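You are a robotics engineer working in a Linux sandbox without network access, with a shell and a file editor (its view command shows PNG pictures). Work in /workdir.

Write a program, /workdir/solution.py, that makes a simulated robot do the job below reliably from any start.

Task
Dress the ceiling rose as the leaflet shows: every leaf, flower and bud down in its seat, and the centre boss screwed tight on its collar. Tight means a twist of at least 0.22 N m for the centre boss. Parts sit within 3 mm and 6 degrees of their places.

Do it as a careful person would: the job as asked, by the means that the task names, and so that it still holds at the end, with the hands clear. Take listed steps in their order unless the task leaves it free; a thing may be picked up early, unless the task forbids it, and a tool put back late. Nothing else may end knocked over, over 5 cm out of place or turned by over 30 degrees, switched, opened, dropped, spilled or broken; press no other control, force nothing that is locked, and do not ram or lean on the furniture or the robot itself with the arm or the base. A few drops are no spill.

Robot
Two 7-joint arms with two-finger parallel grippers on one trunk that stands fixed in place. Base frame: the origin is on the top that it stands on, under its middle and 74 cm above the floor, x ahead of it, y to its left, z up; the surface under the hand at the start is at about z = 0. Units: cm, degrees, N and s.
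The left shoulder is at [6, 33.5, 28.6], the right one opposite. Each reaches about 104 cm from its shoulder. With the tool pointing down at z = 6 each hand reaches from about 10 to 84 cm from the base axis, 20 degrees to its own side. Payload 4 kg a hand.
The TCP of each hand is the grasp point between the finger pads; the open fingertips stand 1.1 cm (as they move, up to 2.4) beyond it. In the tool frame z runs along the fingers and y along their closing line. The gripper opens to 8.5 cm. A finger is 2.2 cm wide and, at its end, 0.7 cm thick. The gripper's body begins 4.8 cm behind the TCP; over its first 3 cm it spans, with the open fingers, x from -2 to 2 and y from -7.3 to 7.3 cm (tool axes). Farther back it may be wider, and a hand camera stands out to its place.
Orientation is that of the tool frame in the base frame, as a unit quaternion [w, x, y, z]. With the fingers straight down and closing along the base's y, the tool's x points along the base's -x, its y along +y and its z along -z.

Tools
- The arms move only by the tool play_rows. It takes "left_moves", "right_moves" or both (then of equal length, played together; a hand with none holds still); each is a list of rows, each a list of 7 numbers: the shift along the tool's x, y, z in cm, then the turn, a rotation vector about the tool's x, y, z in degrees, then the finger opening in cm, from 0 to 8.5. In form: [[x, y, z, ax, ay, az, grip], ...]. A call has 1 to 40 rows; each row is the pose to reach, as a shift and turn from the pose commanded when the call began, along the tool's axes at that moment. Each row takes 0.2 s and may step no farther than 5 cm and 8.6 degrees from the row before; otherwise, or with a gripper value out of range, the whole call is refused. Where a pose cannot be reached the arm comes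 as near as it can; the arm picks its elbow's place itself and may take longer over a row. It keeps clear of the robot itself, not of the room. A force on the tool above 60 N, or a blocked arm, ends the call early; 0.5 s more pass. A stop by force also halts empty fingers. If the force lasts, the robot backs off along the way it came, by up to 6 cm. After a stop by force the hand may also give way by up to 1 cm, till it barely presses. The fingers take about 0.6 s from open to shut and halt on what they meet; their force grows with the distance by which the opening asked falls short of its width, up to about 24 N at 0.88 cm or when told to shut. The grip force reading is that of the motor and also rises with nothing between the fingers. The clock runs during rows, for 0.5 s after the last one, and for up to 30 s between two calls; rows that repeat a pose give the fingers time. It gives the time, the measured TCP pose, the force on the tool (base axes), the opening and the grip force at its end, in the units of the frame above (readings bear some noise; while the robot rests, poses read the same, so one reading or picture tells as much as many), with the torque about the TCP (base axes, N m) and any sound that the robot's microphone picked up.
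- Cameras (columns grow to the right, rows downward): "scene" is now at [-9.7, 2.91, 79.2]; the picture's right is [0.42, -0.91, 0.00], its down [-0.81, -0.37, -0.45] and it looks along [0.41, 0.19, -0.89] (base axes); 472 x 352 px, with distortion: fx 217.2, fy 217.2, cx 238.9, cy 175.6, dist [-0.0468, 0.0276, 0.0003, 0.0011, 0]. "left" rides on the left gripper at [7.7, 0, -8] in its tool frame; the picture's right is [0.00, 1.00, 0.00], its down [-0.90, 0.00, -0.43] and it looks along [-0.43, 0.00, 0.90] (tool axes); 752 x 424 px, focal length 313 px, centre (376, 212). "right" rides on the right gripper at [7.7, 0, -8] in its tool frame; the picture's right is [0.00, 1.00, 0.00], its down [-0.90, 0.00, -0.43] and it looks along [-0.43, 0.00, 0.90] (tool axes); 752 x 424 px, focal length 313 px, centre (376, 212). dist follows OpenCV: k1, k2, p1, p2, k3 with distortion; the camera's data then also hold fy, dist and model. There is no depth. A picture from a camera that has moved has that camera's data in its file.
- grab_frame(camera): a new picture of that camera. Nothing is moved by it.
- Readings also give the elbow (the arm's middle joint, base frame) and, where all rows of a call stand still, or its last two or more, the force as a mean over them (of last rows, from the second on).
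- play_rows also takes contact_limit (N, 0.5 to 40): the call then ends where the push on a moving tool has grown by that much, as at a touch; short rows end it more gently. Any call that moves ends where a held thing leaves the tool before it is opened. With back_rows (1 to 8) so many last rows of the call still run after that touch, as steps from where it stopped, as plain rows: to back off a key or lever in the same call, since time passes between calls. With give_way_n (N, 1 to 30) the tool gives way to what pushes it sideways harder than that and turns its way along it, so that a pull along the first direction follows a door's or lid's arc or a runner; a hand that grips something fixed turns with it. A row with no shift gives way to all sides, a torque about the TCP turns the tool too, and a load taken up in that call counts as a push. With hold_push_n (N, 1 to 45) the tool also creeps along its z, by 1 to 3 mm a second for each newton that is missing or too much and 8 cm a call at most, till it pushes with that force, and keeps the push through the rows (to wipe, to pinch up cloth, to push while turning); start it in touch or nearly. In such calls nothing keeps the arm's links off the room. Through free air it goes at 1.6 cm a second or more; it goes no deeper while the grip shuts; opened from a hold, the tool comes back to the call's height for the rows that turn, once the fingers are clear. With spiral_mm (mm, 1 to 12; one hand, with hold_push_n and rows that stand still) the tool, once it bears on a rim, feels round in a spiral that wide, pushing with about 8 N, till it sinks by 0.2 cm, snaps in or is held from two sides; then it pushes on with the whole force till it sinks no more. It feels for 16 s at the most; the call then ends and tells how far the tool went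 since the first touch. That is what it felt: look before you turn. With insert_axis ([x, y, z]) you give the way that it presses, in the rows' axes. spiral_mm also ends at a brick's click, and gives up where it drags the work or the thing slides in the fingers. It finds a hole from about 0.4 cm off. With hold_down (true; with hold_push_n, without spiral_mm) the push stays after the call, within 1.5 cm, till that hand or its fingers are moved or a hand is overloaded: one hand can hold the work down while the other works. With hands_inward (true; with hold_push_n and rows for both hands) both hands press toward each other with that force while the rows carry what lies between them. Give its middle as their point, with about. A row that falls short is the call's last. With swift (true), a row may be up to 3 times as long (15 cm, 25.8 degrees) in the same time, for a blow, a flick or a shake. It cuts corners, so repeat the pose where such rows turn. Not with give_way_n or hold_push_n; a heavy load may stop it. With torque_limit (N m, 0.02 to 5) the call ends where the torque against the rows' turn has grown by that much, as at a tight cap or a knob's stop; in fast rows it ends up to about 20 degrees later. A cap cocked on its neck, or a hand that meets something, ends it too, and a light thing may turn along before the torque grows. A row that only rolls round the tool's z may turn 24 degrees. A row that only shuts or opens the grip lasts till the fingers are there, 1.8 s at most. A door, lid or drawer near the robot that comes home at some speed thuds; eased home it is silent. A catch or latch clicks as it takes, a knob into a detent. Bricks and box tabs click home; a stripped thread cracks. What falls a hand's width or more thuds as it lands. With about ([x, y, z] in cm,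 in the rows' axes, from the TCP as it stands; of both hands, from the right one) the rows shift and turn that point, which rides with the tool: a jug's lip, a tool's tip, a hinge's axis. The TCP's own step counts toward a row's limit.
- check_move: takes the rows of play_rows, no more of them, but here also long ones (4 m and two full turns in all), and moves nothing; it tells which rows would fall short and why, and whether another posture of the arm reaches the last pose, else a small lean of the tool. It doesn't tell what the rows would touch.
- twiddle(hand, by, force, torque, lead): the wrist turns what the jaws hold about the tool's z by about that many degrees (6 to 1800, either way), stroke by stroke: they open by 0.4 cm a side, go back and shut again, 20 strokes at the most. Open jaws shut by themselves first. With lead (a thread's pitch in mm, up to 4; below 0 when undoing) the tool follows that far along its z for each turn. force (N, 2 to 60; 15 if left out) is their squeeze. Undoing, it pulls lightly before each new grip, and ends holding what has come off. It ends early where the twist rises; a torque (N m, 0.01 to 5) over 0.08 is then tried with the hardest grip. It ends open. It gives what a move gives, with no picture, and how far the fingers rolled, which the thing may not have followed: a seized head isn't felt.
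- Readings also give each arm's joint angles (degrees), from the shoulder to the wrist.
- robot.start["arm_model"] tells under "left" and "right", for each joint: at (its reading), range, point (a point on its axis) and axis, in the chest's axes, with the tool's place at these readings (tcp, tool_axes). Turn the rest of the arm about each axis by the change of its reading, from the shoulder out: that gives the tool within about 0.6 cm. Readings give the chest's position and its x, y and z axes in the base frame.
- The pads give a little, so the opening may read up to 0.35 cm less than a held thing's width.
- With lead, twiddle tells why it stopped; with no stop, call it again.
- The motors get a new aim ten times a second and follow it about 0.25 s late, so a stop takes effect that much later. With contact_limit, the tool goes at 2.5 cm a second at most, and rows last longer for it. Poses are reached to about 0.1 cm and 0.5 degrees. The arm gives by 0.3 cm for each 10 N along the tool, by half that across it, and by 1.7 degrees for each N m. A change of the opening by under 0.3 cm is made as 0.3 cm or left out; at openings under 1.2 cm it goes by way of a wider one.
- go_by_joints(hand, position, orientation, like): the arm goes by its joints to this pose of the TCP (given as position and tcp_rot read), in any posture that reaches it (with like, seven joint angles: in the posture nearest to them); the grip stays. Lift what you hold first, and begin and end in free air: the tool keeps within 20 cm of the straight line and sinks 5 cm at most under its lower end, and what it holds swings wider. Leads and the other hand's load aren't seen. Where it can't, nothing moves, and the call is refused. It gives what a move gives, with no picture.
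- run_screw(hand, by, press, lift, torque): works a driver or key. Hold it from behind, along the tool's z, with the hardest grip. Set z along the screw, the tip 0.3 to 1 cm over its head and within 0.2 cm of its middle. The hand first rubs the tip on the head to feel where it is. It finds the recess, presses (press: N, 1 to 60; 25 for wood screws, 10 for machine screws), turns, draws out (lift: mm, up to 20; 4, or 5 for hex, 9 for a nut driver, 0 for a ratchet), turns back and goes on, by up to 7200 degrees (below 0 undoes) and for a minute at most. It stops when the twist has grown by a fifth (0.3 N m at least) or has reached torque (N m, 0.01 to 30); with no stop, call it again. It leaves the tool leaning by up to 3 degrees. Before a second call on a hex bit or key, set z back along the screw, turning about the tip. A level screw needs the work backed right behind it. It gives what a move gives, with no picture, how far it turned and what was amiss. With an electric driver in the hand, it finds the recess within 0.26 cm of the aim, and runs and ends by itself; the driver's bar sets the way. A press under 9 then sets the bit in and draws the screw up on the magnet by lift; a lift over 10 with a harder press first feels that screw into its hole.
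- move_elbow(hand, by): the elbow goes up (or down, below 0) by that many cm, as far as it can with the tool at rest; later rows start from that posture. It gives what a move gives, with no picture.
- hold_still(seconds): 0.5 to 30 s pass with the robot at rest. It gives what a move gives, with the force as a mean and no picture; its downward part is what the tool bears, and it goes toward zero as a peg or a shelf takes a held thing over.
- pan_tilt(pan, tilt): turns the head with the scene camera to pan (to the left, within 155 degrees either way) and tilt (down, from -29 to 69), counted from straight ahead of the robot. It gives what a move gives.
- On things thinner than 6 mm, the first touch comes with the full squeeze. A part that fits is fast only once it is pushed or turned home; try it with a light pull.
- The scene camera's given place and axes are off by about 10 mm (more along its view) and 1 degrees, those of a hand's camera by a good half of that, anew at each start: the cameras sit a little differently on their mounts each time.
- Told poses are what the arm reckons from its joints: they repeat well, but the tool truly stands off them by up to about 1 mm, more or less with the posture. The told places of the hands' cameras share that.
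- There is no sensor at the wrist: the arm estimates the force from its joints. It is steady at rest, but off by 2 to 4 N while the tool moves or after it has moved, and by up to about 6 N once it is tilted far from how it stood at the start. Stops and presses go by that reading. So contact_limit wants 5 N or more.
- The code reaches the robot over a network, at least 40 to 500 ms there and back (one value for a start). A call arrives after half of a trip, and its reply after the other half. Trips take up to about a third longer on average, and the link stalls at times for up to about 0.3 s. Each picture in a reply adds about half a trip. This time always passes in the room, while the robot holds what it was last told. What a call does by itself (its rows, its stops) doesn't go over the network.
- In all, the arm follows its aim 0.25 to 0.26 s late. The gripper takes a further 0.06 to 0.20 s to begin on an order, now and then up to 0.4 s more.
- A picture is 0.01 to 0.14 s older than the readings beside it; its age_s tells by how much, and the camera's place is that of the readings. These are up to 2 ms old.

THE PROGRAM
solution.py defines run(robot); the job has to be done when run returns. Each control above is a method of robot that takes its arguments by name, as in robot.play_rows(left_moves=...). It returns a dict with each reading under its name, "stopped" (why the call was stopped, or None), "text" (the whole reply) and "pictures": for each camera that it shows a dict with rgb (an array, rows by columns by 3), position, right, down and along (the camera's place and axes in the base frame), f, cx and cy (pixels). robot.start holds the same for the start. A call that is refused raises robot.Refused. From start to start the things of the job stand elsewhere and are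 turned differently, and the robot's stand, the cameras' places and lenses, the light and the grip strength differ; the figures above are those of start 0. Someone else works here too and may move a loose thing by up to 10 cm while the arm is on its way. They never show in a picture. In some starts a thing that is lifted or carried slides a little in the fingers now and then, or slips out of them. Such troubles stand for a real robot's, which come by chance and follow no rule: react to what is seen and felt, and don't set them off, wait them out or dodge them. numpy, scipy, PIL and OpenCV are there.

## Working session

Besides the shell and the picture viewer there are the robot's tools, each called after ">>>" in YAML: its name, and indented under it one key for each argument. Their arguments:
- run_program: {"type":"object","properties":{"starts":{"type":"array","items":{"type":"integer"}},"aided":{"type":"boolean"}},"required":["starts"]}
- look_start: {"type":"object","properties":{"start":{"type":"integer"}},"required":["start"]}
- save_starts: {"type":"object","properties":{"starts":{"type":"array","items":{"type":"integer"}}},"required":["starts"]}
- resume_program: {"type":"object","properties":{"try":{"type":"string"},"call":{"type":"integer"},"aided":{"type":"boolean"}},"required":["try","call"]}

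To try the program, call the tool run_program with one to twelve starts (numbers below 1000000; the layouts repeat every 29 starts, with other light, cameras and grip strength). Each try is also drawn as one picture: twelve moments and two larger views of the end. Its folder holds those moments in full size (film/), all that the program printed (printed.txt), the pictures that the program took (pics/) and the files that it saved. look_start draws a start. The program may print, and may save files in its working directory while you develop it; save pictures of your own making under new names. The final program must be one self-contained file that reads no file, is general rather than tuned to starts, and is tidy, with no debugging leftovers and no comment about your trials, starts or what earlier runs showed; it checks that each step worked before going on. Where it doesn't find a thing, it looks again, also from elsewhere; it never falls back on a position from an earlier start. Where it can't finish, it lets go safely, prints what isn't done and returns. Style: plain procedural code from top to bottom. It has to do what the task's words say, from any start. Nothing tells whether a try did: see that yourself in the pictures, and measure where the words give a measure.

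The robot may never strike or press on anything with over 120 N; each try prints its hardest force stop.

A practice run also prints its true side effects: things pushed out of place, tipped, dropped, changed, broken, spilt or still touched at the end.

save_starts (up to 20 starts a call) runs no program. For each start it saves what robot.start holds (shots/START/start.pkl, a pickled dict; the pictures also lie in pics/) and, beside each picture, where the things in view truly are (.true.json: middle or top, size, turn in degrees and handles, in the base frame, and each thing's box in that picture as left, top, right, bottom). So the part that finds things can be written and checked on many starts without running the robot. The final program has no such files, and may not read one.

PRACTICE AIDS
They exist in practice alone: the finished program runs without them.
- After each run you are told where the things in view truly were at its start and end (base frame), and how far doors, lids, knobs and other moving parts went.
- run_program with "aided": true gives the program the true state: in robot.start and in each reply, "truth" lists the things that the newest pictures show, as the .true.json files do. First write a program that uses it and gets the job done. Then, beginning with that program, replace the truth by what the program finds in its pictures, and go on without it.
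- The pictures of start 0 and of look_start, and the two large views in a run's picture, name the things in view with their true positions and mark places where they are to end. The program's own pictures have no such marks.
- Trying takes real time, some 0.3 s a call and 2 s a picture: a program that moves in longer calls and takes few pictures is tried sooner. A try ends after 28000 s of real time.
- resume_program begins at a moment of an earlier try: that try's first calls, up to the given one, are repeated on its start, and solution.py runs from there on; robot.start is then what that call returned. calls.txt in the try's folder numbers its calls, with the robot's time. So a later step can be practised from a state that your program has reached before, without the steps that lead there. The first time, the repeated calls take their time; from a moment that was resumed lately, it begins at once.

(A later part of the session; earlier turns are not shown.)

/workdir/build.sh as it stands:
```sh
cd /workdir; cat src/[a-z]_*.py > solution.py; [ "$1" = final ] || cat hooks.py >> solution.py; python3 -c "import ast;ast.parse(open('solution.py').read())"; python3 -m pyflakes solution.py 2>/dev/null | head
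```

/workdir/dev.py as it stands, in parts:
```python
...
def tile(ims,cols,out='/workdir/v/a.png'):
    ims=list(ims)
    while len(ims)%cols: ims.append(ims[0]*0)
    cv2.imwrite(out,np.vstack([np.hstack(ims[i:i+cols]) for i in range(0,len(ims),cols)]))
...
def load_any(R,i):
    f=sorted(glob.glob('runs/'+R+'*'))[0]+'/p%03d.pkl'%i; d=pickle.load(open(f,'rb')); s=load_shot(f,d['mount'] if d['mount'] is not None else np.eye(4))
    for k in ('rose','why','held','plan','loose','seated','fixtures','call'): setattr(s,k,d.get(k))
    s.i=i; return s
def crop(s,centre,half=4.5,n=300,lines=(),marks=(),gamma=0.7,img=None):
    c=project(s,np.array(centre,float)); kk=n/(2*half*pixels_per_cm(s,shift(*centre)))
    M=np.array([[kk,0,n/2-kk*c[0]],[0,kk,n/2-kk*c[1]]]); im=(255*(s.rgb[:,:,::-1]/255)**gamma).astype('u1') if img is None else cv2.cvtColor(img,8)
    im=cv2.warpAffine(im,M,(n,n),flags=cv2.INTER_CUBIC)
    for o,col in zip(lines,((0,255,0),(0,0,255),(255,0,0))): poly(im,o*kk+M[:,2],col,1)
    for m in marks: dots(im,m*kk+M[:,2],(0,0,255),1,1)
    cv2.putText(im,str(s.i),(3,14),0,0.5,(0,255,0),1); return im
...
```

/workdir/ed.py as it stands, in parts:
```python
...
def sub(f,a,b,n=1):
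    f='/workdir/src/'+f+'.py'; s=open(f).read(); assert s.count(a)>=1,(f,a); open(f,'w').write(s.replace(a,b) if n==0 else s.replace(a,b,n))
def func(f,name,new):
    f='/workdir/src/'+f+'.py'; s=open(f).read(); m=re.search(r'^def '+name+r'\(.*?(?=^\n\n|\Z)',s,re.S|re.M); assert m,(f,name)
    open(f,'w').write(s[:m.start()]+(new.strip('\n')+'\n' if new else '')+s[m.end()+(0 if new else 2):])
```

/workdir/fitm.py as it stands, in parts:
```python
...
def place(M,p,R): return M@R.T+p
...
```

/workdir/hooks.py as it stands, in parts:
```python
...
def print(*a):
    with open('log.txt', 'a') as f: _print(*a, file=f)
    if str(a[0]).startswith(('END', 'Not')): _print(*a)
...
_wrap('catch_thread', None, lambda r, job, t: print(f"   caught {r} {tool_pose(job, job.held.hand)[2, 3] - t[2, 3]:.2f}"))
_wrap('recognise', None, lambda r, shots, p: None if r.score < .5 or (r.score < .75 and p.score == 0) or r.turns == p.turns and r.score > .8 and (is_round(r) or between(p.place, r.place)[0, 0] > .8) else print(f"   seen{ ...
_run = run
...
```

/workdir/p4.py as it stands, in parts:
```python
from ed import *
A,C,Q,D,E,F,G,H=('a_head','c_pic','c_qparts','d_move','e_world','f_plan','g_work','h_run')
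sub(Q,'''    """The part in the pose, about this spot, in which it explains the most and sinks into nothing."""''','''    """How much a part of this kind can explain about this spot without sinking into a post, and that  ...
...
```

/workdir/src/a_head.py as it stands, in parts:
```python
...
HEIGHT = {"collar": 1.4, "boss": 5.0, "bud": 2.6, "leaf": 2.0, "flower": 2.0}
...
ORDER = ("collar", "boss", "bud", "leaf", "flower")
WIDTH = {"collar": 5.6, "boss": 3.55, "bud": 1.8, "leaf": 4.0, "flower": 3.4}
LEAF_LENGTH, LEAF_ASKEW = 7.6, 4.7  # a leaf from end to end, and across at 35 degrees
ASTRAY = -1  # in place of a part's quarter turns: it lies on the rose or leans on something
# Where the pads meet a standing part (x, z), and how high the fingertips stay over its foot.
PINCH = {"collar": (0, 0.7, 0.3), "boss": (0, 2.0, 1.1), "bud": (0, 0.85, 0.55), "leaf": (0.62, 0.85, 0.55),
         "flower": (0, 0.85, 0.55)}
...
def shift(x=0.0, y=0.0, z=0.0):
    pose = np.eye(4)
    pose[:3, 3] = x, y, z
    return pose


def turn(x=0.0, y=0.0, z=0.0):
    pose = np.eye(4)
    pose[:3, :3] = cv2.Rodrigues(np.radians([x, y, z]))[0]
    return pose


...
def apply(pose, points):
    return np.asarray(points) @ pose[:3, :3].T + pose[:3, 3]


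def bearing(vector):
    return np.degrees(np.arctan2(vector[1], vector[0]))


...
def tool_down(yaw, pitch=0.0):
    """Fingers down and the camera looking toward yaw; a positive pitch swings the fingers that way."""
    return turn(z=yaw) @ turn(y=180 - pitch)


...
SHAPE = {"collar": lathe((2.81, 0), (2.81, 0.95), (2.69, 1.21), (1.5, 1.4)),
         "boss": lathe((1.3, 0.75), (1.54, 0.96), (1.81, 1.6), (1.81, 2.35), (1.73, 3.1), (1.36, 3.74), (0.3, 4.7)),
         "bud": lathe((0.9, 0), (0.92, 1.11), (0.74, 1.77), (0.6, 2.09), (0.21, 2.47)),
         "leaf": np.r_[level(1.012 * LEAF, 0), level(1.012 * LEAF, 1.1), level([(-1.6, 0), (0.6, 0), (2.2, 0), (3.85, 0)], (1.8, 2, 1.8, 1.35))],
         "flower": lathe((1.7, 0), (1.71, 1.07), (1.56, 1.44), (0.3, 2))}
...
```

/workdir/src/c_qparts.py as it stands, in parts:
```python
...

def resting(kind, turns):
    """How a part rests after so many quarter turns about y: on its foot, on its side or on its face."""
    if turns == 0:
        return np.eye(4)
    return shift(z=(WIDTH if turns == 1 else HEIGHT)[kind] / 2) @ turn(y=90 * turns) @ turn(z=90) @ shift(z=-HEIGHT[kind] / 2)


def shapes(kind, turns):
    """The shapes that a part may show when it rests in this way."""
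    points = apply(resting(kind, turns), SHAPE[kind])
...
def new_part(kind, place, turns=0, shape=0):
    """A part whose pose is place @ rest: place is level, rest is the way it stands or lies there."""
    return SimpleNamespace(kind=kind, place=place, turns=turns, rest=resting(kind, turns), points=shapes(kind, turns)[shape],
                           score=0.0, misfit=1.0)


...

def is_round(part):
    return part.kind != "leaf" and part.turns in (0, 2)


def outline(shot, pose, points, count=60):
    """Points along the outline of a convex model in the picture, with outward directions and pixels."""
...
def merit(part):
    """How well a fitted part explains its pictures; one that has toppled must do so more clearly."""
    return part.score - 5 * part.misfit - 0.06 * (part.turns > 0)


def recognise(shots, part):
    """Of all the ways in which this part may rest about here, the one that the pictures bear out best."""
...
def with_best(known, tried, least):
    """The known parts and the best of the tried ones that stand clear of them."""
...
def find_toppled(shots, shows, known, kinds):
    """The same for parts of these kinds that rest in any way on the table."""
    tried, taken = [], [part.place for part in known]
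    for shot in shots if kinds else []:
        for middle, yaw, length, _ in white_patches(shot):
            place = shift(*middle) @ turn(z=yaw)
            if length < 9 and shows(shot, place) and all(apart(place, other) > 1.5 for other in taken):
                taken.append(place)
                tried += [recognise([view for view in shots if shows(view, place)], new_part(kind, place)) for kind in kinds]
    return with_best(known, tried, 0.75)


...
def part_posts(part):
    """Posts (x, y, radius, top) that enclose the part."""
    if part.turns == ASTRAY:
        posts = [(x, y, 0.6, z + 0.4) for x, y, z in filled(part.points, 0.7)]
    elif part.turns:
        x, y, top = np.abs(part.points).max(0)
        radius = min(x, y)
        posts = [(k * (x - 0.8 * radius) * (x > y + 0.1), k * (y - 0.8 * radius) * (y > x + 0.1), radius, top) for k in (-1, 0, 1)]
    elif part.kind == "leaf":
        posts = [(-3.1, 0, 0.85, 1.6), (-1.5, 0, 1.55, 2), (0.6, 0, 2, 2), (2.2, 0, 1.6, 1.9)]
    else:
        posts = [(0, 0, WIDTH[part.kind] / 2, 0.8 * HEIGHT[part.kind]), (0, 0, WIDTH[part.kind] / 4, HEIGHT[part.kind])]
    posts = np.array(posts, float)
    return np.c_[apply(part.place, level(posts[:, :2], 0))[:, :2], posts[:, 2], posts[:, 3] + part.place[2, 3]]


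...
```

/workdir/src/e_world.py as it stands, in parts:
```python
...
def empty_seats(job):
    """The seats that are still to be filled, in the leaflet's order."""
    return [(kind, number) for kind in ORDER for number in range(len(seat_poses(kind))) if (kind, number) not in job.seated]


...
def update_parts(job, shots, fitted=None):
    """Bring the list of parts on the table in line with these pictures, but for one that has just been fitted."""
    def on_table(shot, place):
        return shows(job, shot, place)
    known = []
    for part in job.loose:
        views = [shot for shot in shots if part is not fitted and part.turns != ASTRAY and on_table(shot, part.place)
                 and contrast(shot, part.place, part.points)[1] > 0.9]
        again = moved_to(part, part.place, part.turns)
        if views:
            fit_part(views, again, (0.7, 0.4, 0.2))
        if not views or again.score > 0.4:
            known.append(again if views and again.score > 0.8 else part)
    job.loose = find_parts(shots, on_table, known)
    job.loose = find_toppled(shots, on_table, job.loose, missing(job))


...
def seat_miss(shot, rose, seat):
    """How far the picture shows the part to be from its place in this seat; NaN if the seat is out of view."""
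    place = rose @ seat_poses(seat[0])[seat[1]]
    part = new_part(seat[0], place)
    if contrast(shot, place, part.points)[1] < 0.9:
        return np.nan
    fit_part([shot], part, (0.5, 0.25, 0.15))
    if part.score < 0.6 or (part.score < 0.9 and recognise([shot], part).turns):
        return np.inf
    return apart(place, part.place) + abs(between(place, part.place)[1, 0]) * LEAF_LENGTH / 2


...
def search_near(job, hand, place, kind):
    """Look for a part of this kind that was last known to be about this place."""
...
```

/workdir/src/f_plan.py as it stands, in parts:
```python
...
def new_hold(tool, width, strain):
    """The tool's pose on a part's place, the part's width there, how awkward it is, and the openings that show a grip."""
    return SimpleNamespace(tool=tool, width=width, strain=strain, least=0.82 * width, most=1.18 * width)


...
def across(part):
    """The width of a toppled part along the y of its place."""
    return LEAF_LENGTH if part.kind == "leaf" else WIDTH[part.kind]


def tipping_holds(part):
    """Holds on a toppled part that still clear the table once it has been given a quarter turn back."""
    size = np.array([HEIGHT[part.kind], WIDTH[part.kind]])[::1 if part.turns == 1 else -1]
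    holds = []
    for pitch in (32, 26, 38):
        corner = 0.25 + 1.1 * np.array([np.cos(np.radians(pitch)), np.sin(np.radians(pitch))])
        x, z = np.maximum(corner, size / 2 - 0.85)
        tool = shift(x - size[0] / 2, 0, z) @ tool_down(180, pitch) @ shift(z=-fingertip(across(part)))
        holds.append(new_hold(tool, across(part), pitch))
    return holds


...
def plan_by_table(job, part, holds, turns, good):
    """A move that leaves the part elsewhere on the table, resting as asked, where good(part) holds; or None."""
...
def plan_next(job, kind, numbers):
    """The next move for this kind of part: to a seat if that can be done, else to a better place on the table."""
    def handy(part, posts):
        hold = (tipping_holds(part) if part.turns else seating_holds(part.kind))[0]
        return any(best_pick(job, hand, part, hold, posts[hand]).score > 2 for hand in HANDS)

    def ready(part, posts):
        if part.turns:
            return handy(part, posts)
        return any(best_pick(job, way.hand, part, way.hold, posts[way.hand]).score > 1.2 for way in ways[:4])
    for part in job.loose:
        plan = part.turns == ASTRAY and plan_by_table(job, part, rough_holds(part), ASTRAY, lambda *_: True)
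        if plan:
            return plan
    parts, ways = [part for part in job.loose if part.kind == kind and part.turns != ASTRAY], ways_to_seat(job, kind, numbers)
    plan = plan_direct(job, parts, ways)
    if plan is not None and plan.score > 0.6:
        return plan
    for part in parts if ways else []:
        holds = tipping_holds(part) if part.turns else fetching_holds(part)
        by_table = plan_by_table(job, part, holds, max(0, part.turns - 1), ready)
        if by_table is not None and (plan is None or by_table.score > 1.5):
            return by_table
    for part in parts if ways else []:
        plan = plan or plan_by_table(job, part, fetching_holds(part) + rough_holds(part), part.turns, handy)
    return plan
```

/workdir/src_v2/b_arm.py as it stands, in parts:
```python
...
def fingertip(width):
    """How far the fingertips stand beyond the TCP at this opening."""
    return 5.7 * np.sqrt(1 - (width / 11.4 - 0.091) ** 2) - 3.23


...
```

```bash
cd /workdir; python3 lg.py 028_start1/ 028_start7 028_start5 2>&1 | cut -c1-700; grep -n -i "force" runs/028_start1/trace.txt runs/028_start7/trace.txt | grep -v "as much" | cut -c1-260 | head; cat runs/028_start1/printed.txt | head
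```

```text
===== 028_start5   boss [0.52] ['760.0', '611.0', '1.0']
MOVE c430 p63 t821 bud right [7.2 6.5] pitch8 w1.80 -> 3 s1.4 | INJECT bud [  0.5 -16.5] z 10.2 | SEARCH 464 65 [34.5  3.4 10.2] | loose 13 seated 7
MOVE c471 p67 t890 bud right [34.6  1.7] pitch0 w1.80 -> 3 s3.2 | seen1 bud 0>1 [34.7  1.4] 1.00 0.050 true bud d[-0.02  0.07] z-0.7 tilt108 | seen4 bud 0>1 [34.7  1.4] 0.98 0.082 true bud d[-0.02  0.11] z-0.7 tilt108 | PICK FAILED 491 3.08
MOVE c729 p99 t1309 leaf right [30. -4.] pitch0 w4.00 -> 2 s2.7 | INJECT leaf [-5.7  2.6] z 12.9 | SEARCH 762 101 [28.4 22.5 13. ] | stray p108 leaf [25.9 20.6  3.5] top5.9 0.69 true leaf d[0.06 0.42] z2.4 tilt169 | loose 7 seated 13
MOVE c793 p108 t1412 leaf-1>-1 right [25.9 20.6] pitch90 w4.81 -> [30. -4.] s1.4 | sink 0.68 | SEARCH 810 108 [30. -4.  0.] | loose 7 seated 13
MOVE c816 p110 t1456 leaf right [30.4 -4.5] pitch0 w4.00 -> 2 s3.3 | seen1 leaf 0>2 [30.5 -4.3] 1.00 0.008 true leaf d[0.03 0.13] z0.0 tilt180 | seen4 leaf 0>2 [30.5 -4.3] 1.00 0.039 true leaf d[0.01 0.11] z0.0 tilt180 | PICK FAILED 835 5.28
MOVE c1036 p136 t1820 flower right [14.  10.6] pitch0 w3.40 -> 2 s2.7 | NOTE 1050 go_by_joints stopped (right hand): the held thing left the tool | SEARCH 1051 138 [39.9 12.9 10.1] | stray p145 flower [36.9 16.9  2.8] top6.2 0.60 true flower d[-0.09  0.13] z1.7 tilt132 | loose 3 seated 17
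MOVE c1129 p149 t1962 flower right [ 9.7 22.5] pitch8 w3.40 -> 2 s1.0 | sink 0.06 | felt True 0.06 | sits True 0.11 1.00 0.035 true flower d[-0.08  0.07] z2.6 tilt0 | seen1 bud 0>0 [37.4 14.3] 0.78 0.028 true bud d[-0.16  0.07] z2.6 tilt0 | seen1 bud 0>0 [37.3 14.3] 0.78 0.037 true bud d[-0.11  0.05] z2.6 tilt0 | stray p172 bud [36.7 16.6  2.9] top4.9 0.83 true flower d[0.1  0.45] z1.7 tilt132 | stray p172 flower [36.8 16.8  2.8] top6.1 0.61 true flower d[-0.04  0.18] z1.7 tilt132
AT ROSE 1295 172 seated 18 missing ['bud'] | seen1 bud 0>0 [37.3 14.2] 0.74 0.036 true bud d[-0.07  0.23] z2.6 tilt0 | seen1 bud 0>0 [37.2 14.1] 0.72 0.029 true bud d[0.01 0.3 ] z2.6 tilt0 | stray p191 bud [36.7 16.6  2.9] top4.8 0.84 true flower d[0.12 0.43] z1.7 tilt132 | stray p191 flower [36.8 16.9  2.8] top6.3 0.62 true flower d[-0.04  0.1 ] z1.7 tilt132
AT ROSE 1400 191 seated 18 missing ['bud'] | seen1 bud 0>0 [37.3 14.1] 0.74 0.038 true bud d[-0.13  0.27] z2.6 tilt0 | seen1 bud 0>0 [37.3 14.1] 0.72 0.045 true bud d[-0.13  0.27] z2.6 tilt0 | stray p211 bud [36.8 16.8  3.1] top5.1 0.75 true flower d[-0.02  0.15] z1.7 tilt132 | stray p211 flower [36.8 16.9  2.7] top6.1 0.60 true flower d[-0.04  0.14] z1.7 tilt132
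AT ROSE 1514 211 seated 18 missing ['bud'] | seen1 bud 0>0 [37.4 14.1] 0.76 0.039 true bud d[-0.18  0.3 ] z2.6 tilt0 | seen1 bud 0>0 [37.2 14.2] 0.74 0.038 true bud d[-0.01  0.23] z2.6 tilt0 | stray p232 bud [36.6 16.6  2.7] top4.7 0.83 true flower d[0.17 0.39] z1.7 tilt132 | stray p232 flower [36.9 16.8  2.8] top6.2 0.60 true flower d[-0.08  0.19] z1.7 tilt132
AT ROSE 1633 232 seated 18 missing ['bud']
Not finished: a bud could not be brought to its seat. Still empty: bud 4, flower 1
clean moves 17 spirals 1 by table 7
===== 028_start7   boss [0.43] ['750.0', '630.0', '0.0']
MOVE c284 p40 t572 bud left [ 37.6 -29.6] pitch0 w1.80 -> 1 s3.2 | INJECT bud [11.3  4.6] z 9.9 | SEARCH 307 42 [45.3 -5.3 10. ] | loose 18 seated 2
MOVE c313 p44 t610 bud left [52.4 -3. ] pitch0 w1.80 -> 4 s3.4 | seen1 bud 0>1 [52.6 -2.9] 1.00 0.017 true bud d[ 0.07 -0.07] z-0.3 tilt94 | seen4 bud 0>1 [52.6 -3. ] 1.00 0.056 true bud d[ 0.11 -0.02] z-0.3 tilt94 | PICK FAILED 334 3.07
MOVE c541 p70 t958 bud1>0 left [34.  22.1] pitch26 w1.80 -> [46. 26.] s2.7 | NOTE 562 play_rows stopped in row 1 (left hand): the force on the tool passed its limit at 60 N (the readings are from after the stop) | SEARCH 564 72 [34.1 22.1  0. ] | loose 13 seated 7 | PICK FAILED 571 8.51
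MOVE c571 p74 t1001 bud left [32.4 21.7] pitch0 w1.80 -> 4 s2.7 | seen1 bud 0>1 [33.  21.9] 1.00 0.017 true bud d[-0.03 -0.07] z-0.3 tilt94 | seen4 bud 0>1 [33.1 21.8] 1.00 0.053 true bud d[-0.07 -0.  ] z-0.3 tilt94 | PICK FAILED 592 3.07
MOVE c624 p80 t1077 bud1>0 left [30.  22.1] pitch26 w1.80 -> [46. 26.] s3.2 | SEARCH 651 82 [30.1 22.1  0. ] | loose 13 seated 7 | PICK FAILED 659 8.51
MOVE c659 p84 t1126 bud right [29.  21.6] pitch0 w1.80 -> 4 s2.7 | seen1 bud 0>1 [29.4 21.5] 1.00 0.028 true bud d[-0.01 -0.1 ] z-0.3 tilt94 | seen4 bud 0>1 [29.4 21.5] 1.00 0.040 true bud d[-0.02 -0.06] z-0.3 tilt94 | PICK FAILED 698 3.14
MOVE c785 p98 t1312 leaf left [49.9 16.2] pitch0 w4.00 -> 2 s3.3 | INJECT leaf [ 2.5 10.5] z 9.4 | SEARCH 801 100 [36.4  0.6  9.4] | stray p107 leaf [37.6 -0.7  3.1] top6.0 0.69 true leaf d[ 0.42 -0.18] z2.8 tilt16 | loose 11 seated 9
MOVE c835 p107 t1393 leaf-1>-1 left [37.6 -0.7] pitch101 w7.82 -> [38. 14.] s0.8 | NOTE 842 play_rows stopped in row 4 (left hand): the held thing left the tool | SEARCH 843 107 [38.1 -0.7  9.9] | seen2 leaf 0>0 [26.1 34.8] 0.98 0.043 true leaf d[0.12 0.14] z0.0 tilt0 | stray p114 leaf [38.2 -2.1  2.2] top6.3 0.51 true leaf d[ 0.01 -0.13] z3.1 tilt0 | loose 11 seated 9
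MOVE c874 p114 t1453 leaf-1>-1 left [38.2 -2.1] pitch34 w7.88 -> [38. 14.] s1.3 | NOTE 884 play_rows stopped in row 4 (left hand): the held thing left the tool | SEARCH 885 114 [38.3 -2.3  8.8] | stray p121 leaf [38.7 -3.3  2.4] top5.4 0.66 true leaf d[ 0.25 -0.16] z3.1 tilt0 | loose 11 seated 9
MOVE c915 p121 t1510 leaf-1>-1 left [38.7 -3.3] pitch57 w7.88 -> [38. 14.] s1.2 | sink -0.60 | SEARCH 931 121 [38.  14.1  0. ] | loose 11 seated 9
MOVE c1106 p143 t1816 flower right [ 51.4 -34.3] pitch0 w3.40 -> 2 s2.7 | INJECT flower [-8.6  1. ] z 9.6 | SEARCH 1126 145 [25.4 -9.   9.6] | stray p152 flower [ 22.4 -10.4   2.6] top5.6 0.84 | loose 6 seated 14
MOVE c1155 p152 t1890 flower-1>-1 left [ 22.4 -10.4] pitch43 w3.55 -> [ 10. -14.] s1.1 | sink -0.03 | SEARCH 1187 152 [ 10.  -13.9   0. ] | loose 6 seated 14
MOVE c1194 p154 t1955 flower left [  9.9 -14. ] pitch0 w3.40 -> 1 s2.7 | seen1 flower 0>2 [ 10.1 -14.1] 1.00 0.015 | seen4 flower 0>2 [ 10.1 -14.2] 1.00 0.079 | PICK FAILED 1214 4.72
MOVE c1338 p174 t2159 flower right [ 14.1 -38.3] pitch38 w3.40 -> [ 26. -34.] s2.7 | seen1 flower 0>0 [ 14.1 -38.4] 0.77 0.063 true flower d[0.14 0.11] z0.0 tilt0 | sink 0.02
MOVE c1449 p184 t2338 flower right [ 42.  -41.9] pitch0 w3.40 -> 3 s2.5 | sink -0.01 | felt True -0.01 | sits True 0.15 1.00 0.043 | stray p195 bud [36.4 -7.   2.7] top4.8 0.60 true bud d[ 0.16 -0.15] z2.3 tilt94
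AT ROSE 1507 195 seated 19 missing []
MOVE c1507 p195 t2410 bud-1>-1 right [36.4 -7. ] pitch111 w2.63 -> [34. 14.] s0.8 | SEARCH 1519 195 [36.4 -7.   2.7] | stray p202 bud [ 37.6 -11.    2.7] top4.6 0.66 true bud d[ 0.14 -0.21] z2.3 tilt94 | loose 1 seated 19 | PICK FAILED 1548 8.51 | stray p221 bud [ 37.5 -11.    2.7] top4.7 0.60 true bud d[ 0.15 -0.21] z2.3 tilt94
AT ROSE 1658 221 seated 19 missing [] | stray p243 bud [ 37.6 -11.    2.7] top4.9 0.51 true bud d[ 0.11 -0.16] z2.3 tilt94
AT ROSE 1776 243 seated 19 missing [] | stray p264 bud [ 37.6 -11.    2.6] top4.7 0.65 true bud d[ 0.12 -0.18] z2.3 tilt94
AT ROSE 1909 264 seated 19 missing [] | stray p283 bud [ 37.6 -11.    2.7] top4.6 0.60 true bud d[ 0.1  -0.19] z2.3 tilt94
AT ROSE 2016 283 seated 19 missing []
Not finished: a bud could not be brought to its seat. Still empty: bud 2
clean moves 18 spirals 2 by table 6
runs/028_start1/trace.txt:181:216 play_ left  -> [33.92, 9.9, 4.84] [39.5, 32.5, 0.5, 121.6, -1.3, 26.1, 97.5] w5.4 F[0.0, -0.7, 1.9] stopped in row 30 (left hand): the force on the tool changed
runs/028_start1/trace.txt:202:240 play_ left  -> [41.96, 51.19, 2.7] [-53.0, 72.0, -1.2, 72.4, -33.1, 93.1, 158.3] w3.48 F[4.1, 0.3, 1.4] stopped in row 15 (left hand): the force on the tool changed
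runs/028_start1/trace.txt:227:268 play_ left  -> [33.91, 10.0, 8.0] [38.6, 28.0, -0.6, 120.6, 0.1, 31.3, 141.1] w3.44 F[0.6, -0.9, 2.9] stopped in row 13 (left hand): the force on the tool changed
runs/028_start1/trace.txt:229:270 play_ left  -> [33.95, 10.04, 7.98] [22.4, 30.2, -22.4, 120.1, 20.1, 33.0, 171.1] w3.48 F[0.2, 2.0, 2.4] stopped in row 6 (left hand): the force on the tool changed 
runs/028_start1/trace.txt:230:271 play_ left  -> [33.95, 10.04, 7.98] [21.2, 30.5, -24.1, 120.1, 21.7, 33.4, 169.5] w3.48 F[-0.1, 1.9, 3.2] stopped in row 3 (left hand): the force on the tool changed 
runs/028_start1/trace.txt:263:307 play_ left  -> [37.12, 15.39, 5.64] [30.4, 31.1, 0.9, 121.9, -0.1, 27.5, 90.7] w1.76 F[0.3, -0.1, 1.9] stopped in row 12 (left hand): the force on the tool changed
runs/028_start1/trace.txt:301:353 play_ left  -> [27.59, 9.92, 5.59] [46.9, 28.1, 0.0, 129.9, 0.6, 22.0, 132.6] w1.8 F[1.1, -1.1, 1.9] stopped in row 12 (left hand): the force on the tool changed
runs/028_start1/trace.txt:329:385 play_ left  -> [37.21, 4.49, 5.59] [42.4, 36.0, 0.3, 110.0, -0.4, 34.0, 18.4] w1.8 F[1.1, 0.0, 1.0] stopped in row 13 (left hand): the force on the tool changed
runs/028_start1/trace.txt:399:465 play_ right  -> [10.01, 13.88, 3.08] [84.9, 42.6, 0.1, 101.5, -0.2, 35.5, -39.5] w1.76 F[0.7, 0.0, 1.2] stopped in row 13 (right hand): the force on the tool change
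runs/028_start1/trace.txt:427:498 play_ right  -> [30.81, 4.42, 5.54] [56.4, 38.2, 0.3, 105.0, -0.5, 36.8, 4.0] w1.76 F[1.0, -0.3, 1.2] stopped in row 11 (right hand): the force on the tool change
END 1627 223 2855.8 seated 20 cpu 87
```

```bash
cd /workdir; grep -n "60 N" runs/028_start1/log.txt runs/028_start7/log.txt | cut -c1-200; grep -B3 -A3 "60 N" runs/028_start1/log.txt | cut -c1-200; echo; grep -E "^(55[5-9]|56[0-5]) " runs/028_start7/trace.txt | cut -c1-230
```

```text
runs/028_start1/log.txt:83:   NOTE 709 play_rows stopped in row 1 (right hand): the force on the tool passed its limit at 60 N (the readings are from after the stop); the commanded pose is now the mea
runs/028_start7/log.txt:45:   NOTE 562 play_rows stopped in row 1 (left hand): the force on the tool passed its limit at 60 N (the readings are from after the stop); the commanded pose is now the meas
   seen4 bud 0>1 [ 6.6 16.2] 1.00 0.041 true bud d[-0.12 -0.01] z-0.3 tilt94
   PICK FAILED 700 3.08
MOVE c700 p109 t1289 bud1>0 right [ 6.6 16.2] pitch32 w1.80 -> [30. 50.] s1.0
   NOTE 709 play_rows stopped in row 1 (right hand): the force on the tool passed its limit at 60 N (the readings are from after the stop); the commanded pose is now the measured one {}
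   SEARCH 711 111 [ 6.8 16.2  0. ]
   loose 13 seated 7
   PICK FAILED 720 8.52

555 go_by left [38.1 44.1 20.5] [-27.  21.   0. 104.  -9.  69. -15.] -> [38.12, 44.14, 20.56] [-26.7, 20.4, 0.2, 103.8, -8.9, 69.3, -14.5] w3.14 F[1.0, 0.3, 1.6] 
556 go_by left [39.  33.3 15. ] [-11.  27.   0. 107. -13.  64. -19.] -> [38.97, 33.28, 15.0] [-11.1, 27.3, 0.1, 107.3, -12.5, 63.8, -18.9] w3.14 F[2.1, 1.9, 0.9] 
557 go_by left [35.7 23.1  9.5] [  4.  34.   0. 111. -17.  58. -22.] -> [35.65, 23.11, 9.55] [4.2, 34.3, -0.1, 111.3, -16.8, 57.4, -22.2] w3.14 F[2.2, 3.6, 2.8] 
559 play_ left  -> [34.97, 22.65, 6.94] [4.2, 37.2, -0.5, 113.4, -18.4, 52.7, -21.7] w3.14 F[0.8, 1.1, 3.1] 
561 play_ left  -> [34.95, 22.66, 2.96] [3.2, 42.4, -1.5, 114.6, -19.8, 46.2, -18.8] w3.14 F[1.3, -1.0, 3.2] 
562 play_ left  -> [35.24, 22.76, 3.32] [3.1, 41.9, -1.3, 114.2, -19.6, 46.9, -19.0] w0.0 F[3.9, 1.7, 7.4] stopped in row 1 (left hand): the force on the tool passed i
563 play_ left  -> [35.03, 22.75, 3.36] [3.1, 41.9, -1.4, 114.5, -19.6, 46.8, -19.0] w3.07 F[2.6, 0.1, 1.4] 
564 play_ left  -> [35.08, 22.74, 8.32] [3.7, 35.3, -0.6, 113.3, -18.2, 54.4, -21.5] w3.07 F[1.7, 0.5, 0.3] 
565 play_ left  -> [35.08, 22.74, 8.3] [3.7, 35.3, -0.6, 113.2, -18.2, 54.4, -21.5] w8.51 F[1.7, 0.4, 0.4] 
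```

```bash
cd /workdir; cat exp.sh e7.py ed.py; grep -h -o "true flower[^|]*tilt1[0-9][0-9]" runs/*/log.txt | awk '{print $NF, $(NF-1)}' | sort | uniq -c; grep -n "flower 0>2\|flower2\|flower 2>" runs/02[68]*/log.txt | cut -c1-170 | head -30; cat dev.py
```

```text
# usage: sh exp.sh run_folder/jobNNNN.pkl experiment.py
cd /workdir; sh build.sh; [ -n "$1" ] && echo "BLOB = '$(base64 -w0 runs/$1)'" >> solution.py; cat $2 >> solution.py
_DR = {}
def _drop(job, plan):
    kind = plan.seat[0]
    if 'rng' not in _DR:
        _DR['rng'] = np.random.default_rng(int(abs(job.rose['left'][0, 3]) * 1e5) % 100000)
        r = _DR['rng']; _DR['when'] = {'collar': r.integers(0, 4), 'boss': r.integers(0, 4), 'bud': r.integers(0, 6), 'leaf': r.integers(0, 6), 'flower': r.integers(0, 6)}
    r = _DR['rng']; _DR['when'][kind] -= 1
    if _DR['when'][kind] != -1: return
    h = plan.hand; tool = plan.goal @ np.linalg.inv(job.held.pose)
    for _ in range(10):
        rad = 17 * np.sqrt(r.uniform(0.1, 1)); a = r.uniform(0, 6.283)
        xy = job.rose[h][:2, 3] + rad * np.array([np.cos(a), np.sin(a)])
        T = shift(*(xy - tool[:2, 3]), r.uniform(3.8, 5) if rad > 7 or kind in ('collar', 'boss') else 7.5) @ tool
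        T = shift(*T[:3, 3]) @ turn(z=r.uniform(-40, 40)) @ shift(*-T[:3, 3]) @ T
        if travel(job, h, T):
            print('   INJECT', kind, (xy - job.rose[h][:2, 3]).round(1), 'z', T[2, 3].round(1))
            w = job.held.width; job.held = None; set_grip(job, h, w + 0.8); set_grip(job, h, 0)
            raise Dropped
_wrap('put_in_seat', _drop)
def experiment(spy):
    job = restore(spy, BLOB); _DR['rng'] = np.random.default_rng(3); _DR['when'] = {'collar': 0, 'boss': 9, 'bud': 9, 'leaf': 9, 'flower': 9}
    for _ in range(4):
        if job.seated: break
        make_move(job, plan_next(job, 'collar', [0]))
import re
def sub(f,a,b,n=1):
    f='/workdir/src/'+f+'.py'; s=open(f).read(); assert s.count(a)>=1,(f,a); open(f,'w').write(s.replace(a,b) if n==0 else s.replace(a,b,n))
def func(f,name,new):
    f='/workdir/src/'+f+'.py'; s=open(f).read(); m=re.search(r'^def '+name+r'\(.*?(?=^\n\n|\Z)',s,re.S|re.M); assert m,(f,name)
    open(f,'w').write(s[:m.start()]+(new.strip('\n')+'\n' if new else '')+s[m.end()+(0 if new else 2):])
      9 tilt132 z1.7
      8 tilt168 z-0.5
      1 tilt168 z2.1
      1 tilt169 z-0.4
runs/028_start14/log.txt:133:   seen1 flower 0>2 [ 41.8 -23.6] 1.00 0.031 true flower d[ 0.31 -0.07] z-0.5 tilt168
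runs/028_start14/log.txt:134:   seen4 flower 0>2 [ 41.8 -23.7] 1.00 0.058 true flower d[ 0.3  -0.05] z-0.5 tilt168
runs/028_start14/log.txt:136:MOVE c1236 p159 t2591 flower2>1 right [ 41.8 -23.7] pitch26 w3.40 -> [ 50. -28.] s3.3
runs/028_start7/log.txt:123:   seen1 flower 0>2 [ 10.1 -14.1] 1.00 0.015 
runs/028_start7/log.txt:124:   seen4 flower 0>2 [ 10.1 -14.2] 1.00 0.079 
runs/028_start7/log.txt:149:MOVE c1396 p180 t2246 flower2>1 left [ 10.1 -14.2] pitch26 w3.40 -> [ 34. -42.] s3.3
runs/028_start9/log.txt:108:   seen1 flower 0>2 [ 53.8 -18.2] 1.00 0.024 true flower d[0.12 0.05] z-0.5 tilt168
runs/028_start9/log.txt:109:   seen4 flower 0>2 [ 53.8 -18.1] 1.00 0.048 true flower d[0.11 0.04] z-0.5 tilt168
runs/028_start9/log.txt:123:MOVE c1040 p145 t1771 flower2>1 left [ 53.9 -18.1] pitch26 w3.40 -> [ 50. -28.] s2.9
import pickle,glob,time,sys,os
exec(''.join(open(f).read() for f in sorted(glob.glob('/workdir/src/[a-z]_*.py'))))
np.set_printoptions(precision=3,suppress=True,linewidth=200)
def pose_from(l,h):
    return tool_pose(SimpleNamespace(reading=l),h)
def load_shot(f,mount=np.eye(4)):
    d=pickle.load(open(f,'rb')); h=d.get('hand','left')
    if isinstance(d['pic']['rgb'],bytes): d['pic']['rgb']=cv2.imdecode(np.frombuffer(d['pic']['rgb'],'u1'),1)
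    if h=='scene': s=make_shot(d['pic'],np.eye(4),[])
    else:
        T=pose_from(d['last'],h)
        s=make_shot(d['pic'],mount,balls_at(T,finger_balls(d['last'][h+'_width']))); s.tool=T; s.width=d['last'][h+'_width']
    s.rgb=d['pic']['rgb']; s.truth=d.get('truth'); s.hand=h; s.name=f; s.last=d['last']
    return s
def canvas(s,k=2):
    im=np.ascontiguousarray(s.rgb[:,:,::-1]).copy(); im[s.free==0]//=2; im[s.free==0,0]+=50
    return cv2.resize(im,None,fx=k,fy=k,interpolation=cv2.INTER_CUBIC)
def dots(im,px,col,k=2,r=1):
    for q in px: cv2.circle(im,tuple(int(round(v*16)) for v in np.clip((q+.5)*k-.5,-1e4,1e4)),r*16,col,-1,cv2.LINE_AA,4)
def poly(im,px,col,k=2,closed=True):
    cv2.polylines(im,[np.round(np.clip((px+.5)*k-.5,-1e4,1e4)*16).astype('i4')],closed,col,1,cv2.LINE_AA,4)
def tile(ims,cols,out='/workdir/v/a.png'):
    ims=list(ims)
    while len(ims)%cols: ims.append(ims[0]*0)
    cv2.imwrite(out,np.vstack([np.hstack(ims[i:i+cols]) for i in range(0,len(ims),cols)]))
def load_run(R,idx=None):
    F=sorted(glob.glob(R+'/p[0-9][0-9][0-9].pkl'))
    M={};Ro={}
    for f in F[:60]:
        d=pickle.load(open(f,'rb'))
        if d.get('rose') is not None: M[d['hand']]=d['mount']; Ro[d['hand']]=d['rose']
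    out=[]
    for i,f in enumerate(F):
        if idx is not None and i not in idx: continue
        d=pickle.load(open(f,'rb')); s=load_shot(f,M.get(d['hand'],np.eye(4))); s.rose=Ro.get(d['hand']); s.cal=d.get('rose') is None; s.i=i; s.call=d['call']; out.append(s)
    return out
def label(im,t): cv2.putText(im,str(t),(5,20),0,0.6,(0,255,0),2); return im
def plain(s,k=0.6): return label(cv2.resize(np.ascontiguousarray(s.rgb[::-1,::-1,::-1]),(int(752*k),int(424*k)),interpolation=cv2.INTER_AREA),os.path.basename(s.name)[:-4])
RUNS=['012_start15','012_start19','013_start0','013_start7','013_start20','013_start23','013_start26']
def survey_shots(R): return [s for s in load_run('runs/'+R) if s.hand!='scene' and not s.cal and s.pose[2,3]>38]
def truth_of(shots):
    T={}
    for s in shots:
        for t in s.truth or []: T[tuple(t['centre'])]=t
    return list(T.values())
def load_any(R,i):
    f=sorted(glob.glob('runs/'+R+'*'))[0]+'/p%03d.pkl'%i; d=pickle.load(open(f,'rb')); s=load_shot(f,d['mount'] if d['mount'] is not None else np.eye(4))
    for k in ('rose','why','held','plan','loose','seated','fixtures','call'): setattr(s,k,d.get(k))
    s.i=i; return s
def crop(s,centre,half=4.5,n=300,lines=(),marks=(),gamma=0.7,img=None):
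    c=project(s,np.array(centre,float)); kk=n/(2*half*pixels_per_cm(s,shift(*centre)))
    M=np.array([[kk,0,n/2-kk*c[0]],[0,kk,n/2-kk*c[1]]]); im=(255*(s.rgb[:,:,::-1]/255)**gamma).astype('u1') if img is None else cv2.cvtColor(img,8)
    im=cv2.warpAffine(im,M,(n,n),flags=cv2.INTER_CUBIC)
    for o,col in zip(lines,((0,255,0),(0,0,255),(255,0,0))): poly(im,o*kk+M[:,2],col,1)
    for m in marks: dots(im,m*kk+M[:,2],(0,0,255),1,1)
    cv2.putText(im,str(s.i),(3,14),0,0.5,(0,255,0),1); return im
def load_job(R,c):
    job=SimpleNamespace(**pickle.load(open(sorted(glob.glob('runs/'+R+'*'))[0]+'/job%04d.pkl'%c,'rb'))); job.reading={}
    for h in HANDS: put(job,h,park_pose(h),width=job.grip[h])
    return job
def put(job,h,pose,q=None,width=None):
    q=posture(h,pose) if q is None else q; x,y,z,w=Rotation.from_matrix(pose[:3,:3]).as_quat()
    job.reading.update({h+'_position':pose[:3,3].tolist(),h+'_tcp_rot':[w,x,y,z],h+'_joint angles':(q*JOINT_SIGN[h]).tolist()})
    if width is not None: job.reading[h+'_width']=width
```

```bash
cd /workdir; cp -r src src_v3; cat > t.py <<'EOF'
from ed import *
sub('a_head','''ASTRAY = -1  # in place of a part's quarter turns: it lies on the rose or leans on something
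''','''ASTRAY = -1  # in place of a part's quarter turns: it lies on the rose or leans on something
TEETERING = 0.62  # the quarter turns from which a flower falls back on its foot
''')
func('c_qparts','resting','''
def resting(kind, turns):
    """How a part rests after so many quarter turns about y: on its foot, on its side or on its face."""
    if turns == 0:
        return np.eye(4)
    angle = 168 if (kind, turns) == ("flower", 2) else 90 * turns  # a flower's dome rocks over
    pose = turn(y=angle) @ turn(z=90) @ shift(z=-HEIGHT[kind] / 2)
    return shift(z=-apply(pose, SHAPE[kind])[:, 2].min()) @ pose
''')
func('c_qparts','is_round','''
def is_round(part):
    return part.kind != "leaf" and part.turns == 0
''')
func('f_plan','tipping_holds','''
def tipped(part):
    """The quarter turns that a toppled part is to be left at. A flower is unsteady on its edge, so it goes past that."""
    return TEETERING if (part.kind, part.turns) == ("flower", 2) else max(0, part.turns - 1)


def tipping_holds(part):
    """Holds on a toppled part that still clear the table once it has been tipped; a bud is dropped the last bit."""
    size = np.array([HEIGHT[part.kind], WIDTH[part.kind]])[::1 if part.turns == 1 else -1]
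    holds = []
    for pitch in (46, 43) if tipped(part) == TEETERING else (32, 26, 38):
        corner = 0.25 + 1.1 * np.array([np.cos(np.radians(pitch)), np.sin(np.radians(pitch))])
        x, z = np.maximum(corner - (0.55 * (part.kind == "bud"), 0), size / 2 - 0.85)
        tool = shift(x - size[0] / 2, 0, z) @ tool_down(180, pitch) @ shift(z=-fingertip(across(part)))
        holds.append(new_hold(tool, across(part), pitch))
    return holds
''')
sub('f_plan','by_table = plan_by_table(job, part, holds, max(0, part.turns - 1), ready)','by_table = plan_by_table(job, part, holds, tipped(part), ready)')
sub('f_plan','''        if part.turns:
            return handy(part, posts)
''','''        if part.turns:
            return part.turns == TEETERING or handy(part, posts)
''')
sub('g_work','''    if part.turns == ASTRAY:
        search_near(job, hand, part.place, part.kind)''','''    if part.turns in (ASTRAY, TEETERING):
        search_near(job, hand, part.place, part.kind)''')
sub('e_world','if part.score < 0.6 or (part.score < 0.9 and recognise([shot], part).turns):','if part.score < 0.6 or (merit(part) < 0.6 and recognise([shot], part).turns):')
EOF
python3 t.py; grep -h "sits True" runs/02[345]*/log.txt | awk '{m=$4-5*$5; print m}' | sort -n | awk '{a[NR]=$1} END{print NR, a[1],a[int(NR*.01)],a[int(NR*.05)],a[int(NR*.5)]}'; grep -n "sits" runs/028_start11/log.txt | tail -6; grep -n "MOVE.*flower" runs/028_start11/log.txt runs/028_start14/log.txt runs/028_start9/log.txt | cut -c1-150; tail -22 runs/028_start14/log.txt | cut -c1-150
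```

```text
529 0.63 0.76 0.93 1
94:   sits True 0.07 1.00 0.051 true flower d[ 0.12 -0.04] z2.6 tilt0
98:   sits True 0.06 1.00 0.043 true flower d[ 0.14 -0.03] z2.6 tilt0
102:   sits True 0.05 1.00 0.049 true flower d[-0.01 -0.15] z2.6 tilt0
106:   sits True 0.13 1.00 0.049 true flower d[-0.09 -0.05] z2.6 tilt0
110:   sits True 0.08 1.00 0.034 
126:   sits True 0.10 0.94 0.104 true flower d[0.05 0.16] z2.1 tilt168
runs/028_start11/log.txt:91:MOVE c858 p120 t1527 flower right [ 41.1 -20.8] pitch0 w3.40 -> 5 s2.7
runs/028_start11/log.txt:95:MOVE c883 p124 t1561 flower right [ 33.8 -24.7] pitch0 w3.40 -> 2 s2.3
runs/028_start11/log.txt:99:MOVE c906 p128 t1594 flower right [ 30.4 -18.3] pitch0 w3.40 -> 1 s2.2
runs/028_start11/log.txt:103:MOVE c934 p132 t1637 flower right [ 33. -35.] pitch8 w3.40 -> 0 s2.1
runs/028_start11/log.txt:107:MOVE c967 p136 t1700 flower left [ 10.5 -13.1] pitch0 w3.40 -> 4 s2.0
runs/028_start11/log.txt:111:MOVE c1008 p140 t1766 flower left [ 13.  -25.7] pitch8 w3.40 -> 3 s1.0
runs/028_start11/log.txt:116:MOVE c1055 p149 t1849 flower-1>-1 left [ 53.  -11.1] pitch59 w3.54 -> [ 46. -24.] s0.9
runs/028_start11/log.txt:121:MOVE c1138 p164 t1975 flower right [ 52.9 -11.1] pitch8 w3.40 -> 3 s0.6
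runs/028_start14/log.txt:99:MOVE c963 p124 t2074 flower right [ 39.7 -26.2] pitch0 w3.40 -> 2 s2.6
runs/028_start14/log.txt:103:MOVE c990 p128 t2125 flower right [ 57.9 -32.7] pitch0 w3.40 -> 3 s2.7
runs/028_start14/log.txt:108:MOVE c1020 p132 t2181 flower right [ 33.2 -22. ] pitch0 w3.40 -> 5 s2.3
runs/028_start14/log.txt:112:MOVE c1052 p136 t2237 flower left [ 18.2 -21.9] pitch0 w3.40 -> 0 s2.1
runs/028_start14/log.txt:117:MOVE c1097 p140 t2321 flower left [ 32.9 -29.3] pitch0 w3.40 -> 4 s2.7
runs/028_start14/log.txt:123:MOVE c1127 p144 t2375 flower left [14.2 -6.3] pitch0 w3.40 -> 1 s2.6
runs/028_start14/log.txt:128:MOVE c1173 p153 t2460 flower-1>-1 right [51.7 -2.9] pitch33 w3.48 -> [ 42. -24.] s0.8
runs/028_start14/log.txt:132:MOVE c1214 p155 t2546 flower right [ 42.  -23.7] pitch0 w3.40 -> 1 s2.6
runs/028_start14/log.txt:136:MOVE c1236 p159 t2591 flower2>1 right [ 41.8 -23.7] pitch26 w3.40 -> [ 50. -28.] s3.3
runs/028_start14/log.txt:138:MOVE c1257 p161 t2636 flower1>0 right [ 50.  -27.9] pitch26 w3.40 -> [ 50. -28.] s3.2
runs/028_start9/log.txt:91:MOVE c849 p117 t1486 flower left [ 32.2 -20. ] pitch0 w3.40 -> 1 s2.7
runs/028_start9/log.txt:95:MOVE c873 p121 t1520 flower left [ 35.2 -27.1] pitch0 w3.40 -> 5 s2.7
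runs/028_start9/log.txt:99:MOVE c896 p125 t1553 flower left [ 21.8 -30.7] pitch0 w3.40 -> 5 s2.7
runs/028_start9/log.txt:103:MOVE c925 p129 t1593 flower left [ 16.9 -23.7] pitch0 w3.40 -> 4 s2.7
runs/028_start9/log.txt:107:MOVE c947 p133 t1622 flower left [ 53.9 -18.4] pitch0 w3.40 -> 0 s2.4
runs/028_start9/log.txt:111:MOVE c968 p137 t1666 flower right [ 42.1 -35.5] pitch0 w3.40 -> 2 s2.0
runs/028_start9/log.txt:118:MOVE c1011 p141 t1730 flower right [ 46.8 -28.5] pitch0 w3.40 -> 0 s2.7
runs/028_start9/log.txt:123:MOVE c1040 p145 t1771 flower2>1 left [ 53.9 -18.1] pitch26 w3.40 -> [ 50. -28.] s2.9
runs/028_start9/log.txt:125:MOVE c1075 p147 t1837 flower1>0 right [ 50.  -28.1] pitch26 w3.40 -> [ 50. -28.] s2.9
runs/028_start9/log.txt:127:MOVE c1111 p149 t1902 flower right [ 50.  -28.1] pitch0 w3.40 -> 3 s2.6
   SEARCH 1206 153 [ 42.  -23.9   0. ]
   loose 1 seated 19
MOVE c1214 p155 t2546 flower right [ 42.  -23.7] pitch0 w3.40 -> 1 s2.6
   seen1 flower 0>2 [ 41.8 -23.6] 1.00 0.031 true flower d[ 0.31 -0.07] z-0.5 tilt168
   seen4 flower 0>2 [ 41.8 -23.7] 1.00 0.058 true flower d[ 0.3  -0.05] z-0.5 tilt168
   PICK FAILED 1236 4.67
MOVE c1236 p159 t2591 flower2>1 right [ 41.8 -23.7] pitch26 w3.40 -> [ 50. -28.] s3.3
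   sink 0.24 w3.48
MOVE c1257 p161 t2636 flower1>0 right [ 50.  -27.9] pitch26 w3.40 -> [ 50. -28.] s3.2
   seen1 flower 1>2 [ 48.5 -25.7] 0.99 0.053 true flower d[ 0.29 -0.11] z-0.5 tilt168
   seen4 flower 1>2 [ 48.5 -25.7] 1.00 0.076 true flower d[ 0.29 -0.06] z-0.5 tilt168
   SEARCH 1278 165 [ 50.  -27.9   0. ]
   AT ROSE 1293 169 seated 19 missing ['flower']
   loose 1 seated 19
   PICK FAILED 1293 8.51
   AT ROSE 1385 184 seated 19 missing ['flower']
   AT ROSE 1486 200 seated 19 missing ['flower']
   stray p220 flower [44.2 13.3  0. ] top3.4 -0.19 
   AT ROSE 1596 220 seated 19 missing ['flower']
   AT ROSE 1684 234 seated 19 missing ['flower']
Not finished: a flower could not be brought to its seat. Still empty: flower 2
END 1692 234 3490.7 seated 19 cpu 94
```

```bash
cd /workdir; cat > t.py <<'EOF'
from ed import *
sub('e_world','(merit(part) < 0.6 and','(merit(part) < 0.7 and')
sub('c_qparts','''    """The same for parts of these kinds that rest in any way on the table."""''','''    """Parts of these kinds, resting in any way, that suit the white patches besides the known parts."""''')
sub('c_qparts','''    return with_best(known, tried, 0.75)''','''    return [part for part in tried if part.score > 0.75]''')
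func('e_world','missing','''
def surplus(job, kind):
    """How many more parts of this kind are known to lie about than it has empty seats."""
    return sum(part.kind == kind for part in job.loose) - sum(other == kind for other, _ in empty_seats(job))


def missing(job):
    return [kind for kind in ORDER if surplus(job, kind) < 0]
''')
sub('e_world','''    job.loose = find_toppled(shots, on_table, job.loose, missing(job))
''','''    sure, doubtful = ([part for part in job.loose if (surplus(job, part.kind) > 0) == doubt] for doubt in (False, True))
    job.loose = with_best(sure, doubtful + find_toppled(shots, on_table, sure, missing(job)), -1)
''')
EOF
python3 t.py; sh build.sh; ls runs/028_start14/job*.pkl | tail -4; ls runs/028_start7/job*.pkl | tr '\n' ' ' | sed 's/runs.028_start7.//g'
cat > t11.py <<'EOF'
from dev import *
ims=[]
for R,idx in (('028_start14',[155,156,157,158,161,162,163,164]),('028_start7',[154,155,156,157]),('028_start9',[133,134,135,136]),('028_start11',[164,165])):
    for i in idx:
        s=load_any(R,i); p=s.plan.part
        T=[t for t in s.truth if 'flower' in t['name'] and t['tilt']>100]
        c=T[0]['centre'][:2] if T else p.place[:2,3]
        r=recognise([s],new_part('flower',shift(*c)))
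        print(R,i,s.why,r.turns,round(r.score,2),round(r.misfit,3),round(bearing(r.place[:,0])),r.place[:2,3]-c,T[0].get('turn') if T else None)
        ims.append(crop(s,(*c,1),3.5,200,[outline(s,r.place,r.points)[2]]))
tile(ims,6)
EOF
OMP_NUM_THREADS=1 python3 t11.py
```

```text
runs/028_start14/job1173.pkl
runs/028_start14/job1214.pkl
runs/028_start14/job1236.pkl
runs/028_start14/job1257.pkl
job0184.pkl job0211.pkl job0245.pkl job0284.pkl job0313.pkl job0334.pkl job0375.pkl job0405.pkl job0433.pkl job0460.pkl job0507.pkl job0541.pkl job0571.pkl job0592.pkl job0624.pkl job0659.pkl job0698.pkl job0721.pkl job0760.pkl job0785.pkl job0835.pkl job0874.pkl job0915.pkl job0939.pkl job0965.pkl job0996.pkl job1041.pkl job1071.pkl job1106.pkl job1155.pkl job1194.pkl job1214.pkl job1245.pkl job1274.pkl job1310.pkl job1338.pkl job1358.pkl job1396.pkl job1421.pkl job1449.pkl job1507.pkl 028_start14 155 take_aim 2 1.0 0.013 27 [-0.231  0.091] None
028_start14 156 look_closely 2 1.0 0.019 17 [-0.207  0.066] None
028_start14 157 look_closely 2 0.99 0.02 19 [-0.168 -0.039] None
028_start14 158 look_closely 2 1.0 0.016 22 [-0.396  0.078] None
028_start14 161 take_aim 2 1.0 0.025 87 [-0.282  0.168] None
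028_start14 162 look_closely 2 1.0 0.026 83 [-0.339  0.168] None
028_start14 163 look_closely 1 1.0 0.09 160 [-0.525 -0.051] None
028_start14 164 look_closely 2 1.0 0.02 96 [-0.352  0.017] None
028_start7 154 take_aim 2 1.0 0.01 118 [ 0.18  -0.013] None
028_start7 155 look_closely 2 1.0 0.019 114 [ 0.16  -0.108] None
028_start7 156 look_closely 2 1.0 0.016 105 [0.103 0.042] None
028_start7 157 look_closely 2 1.0 0.029 112 [ 0.277 -0.263] None
028_start9 133 take_aim 2 1.0 0.013 2 [-0.072 -0.043] None
028_start9 134 look_closely 2 1.0 0.016 -9 [-0.158 -0.109] None
028_start9 135 look_closely 2 1.0 0.035 12 [-0.004  0.002] None
028_start9 136 look_closely 2 1.0 0.022 -8 [-0.008 -0.038] None
028_start11 164 take_aim 2 0.95 0.026 174 [-0.112 -0.02 ] None
028_start11 165 pick_up 2 0.93 0.026 -165 [-0.118 -0.03 ] None
```

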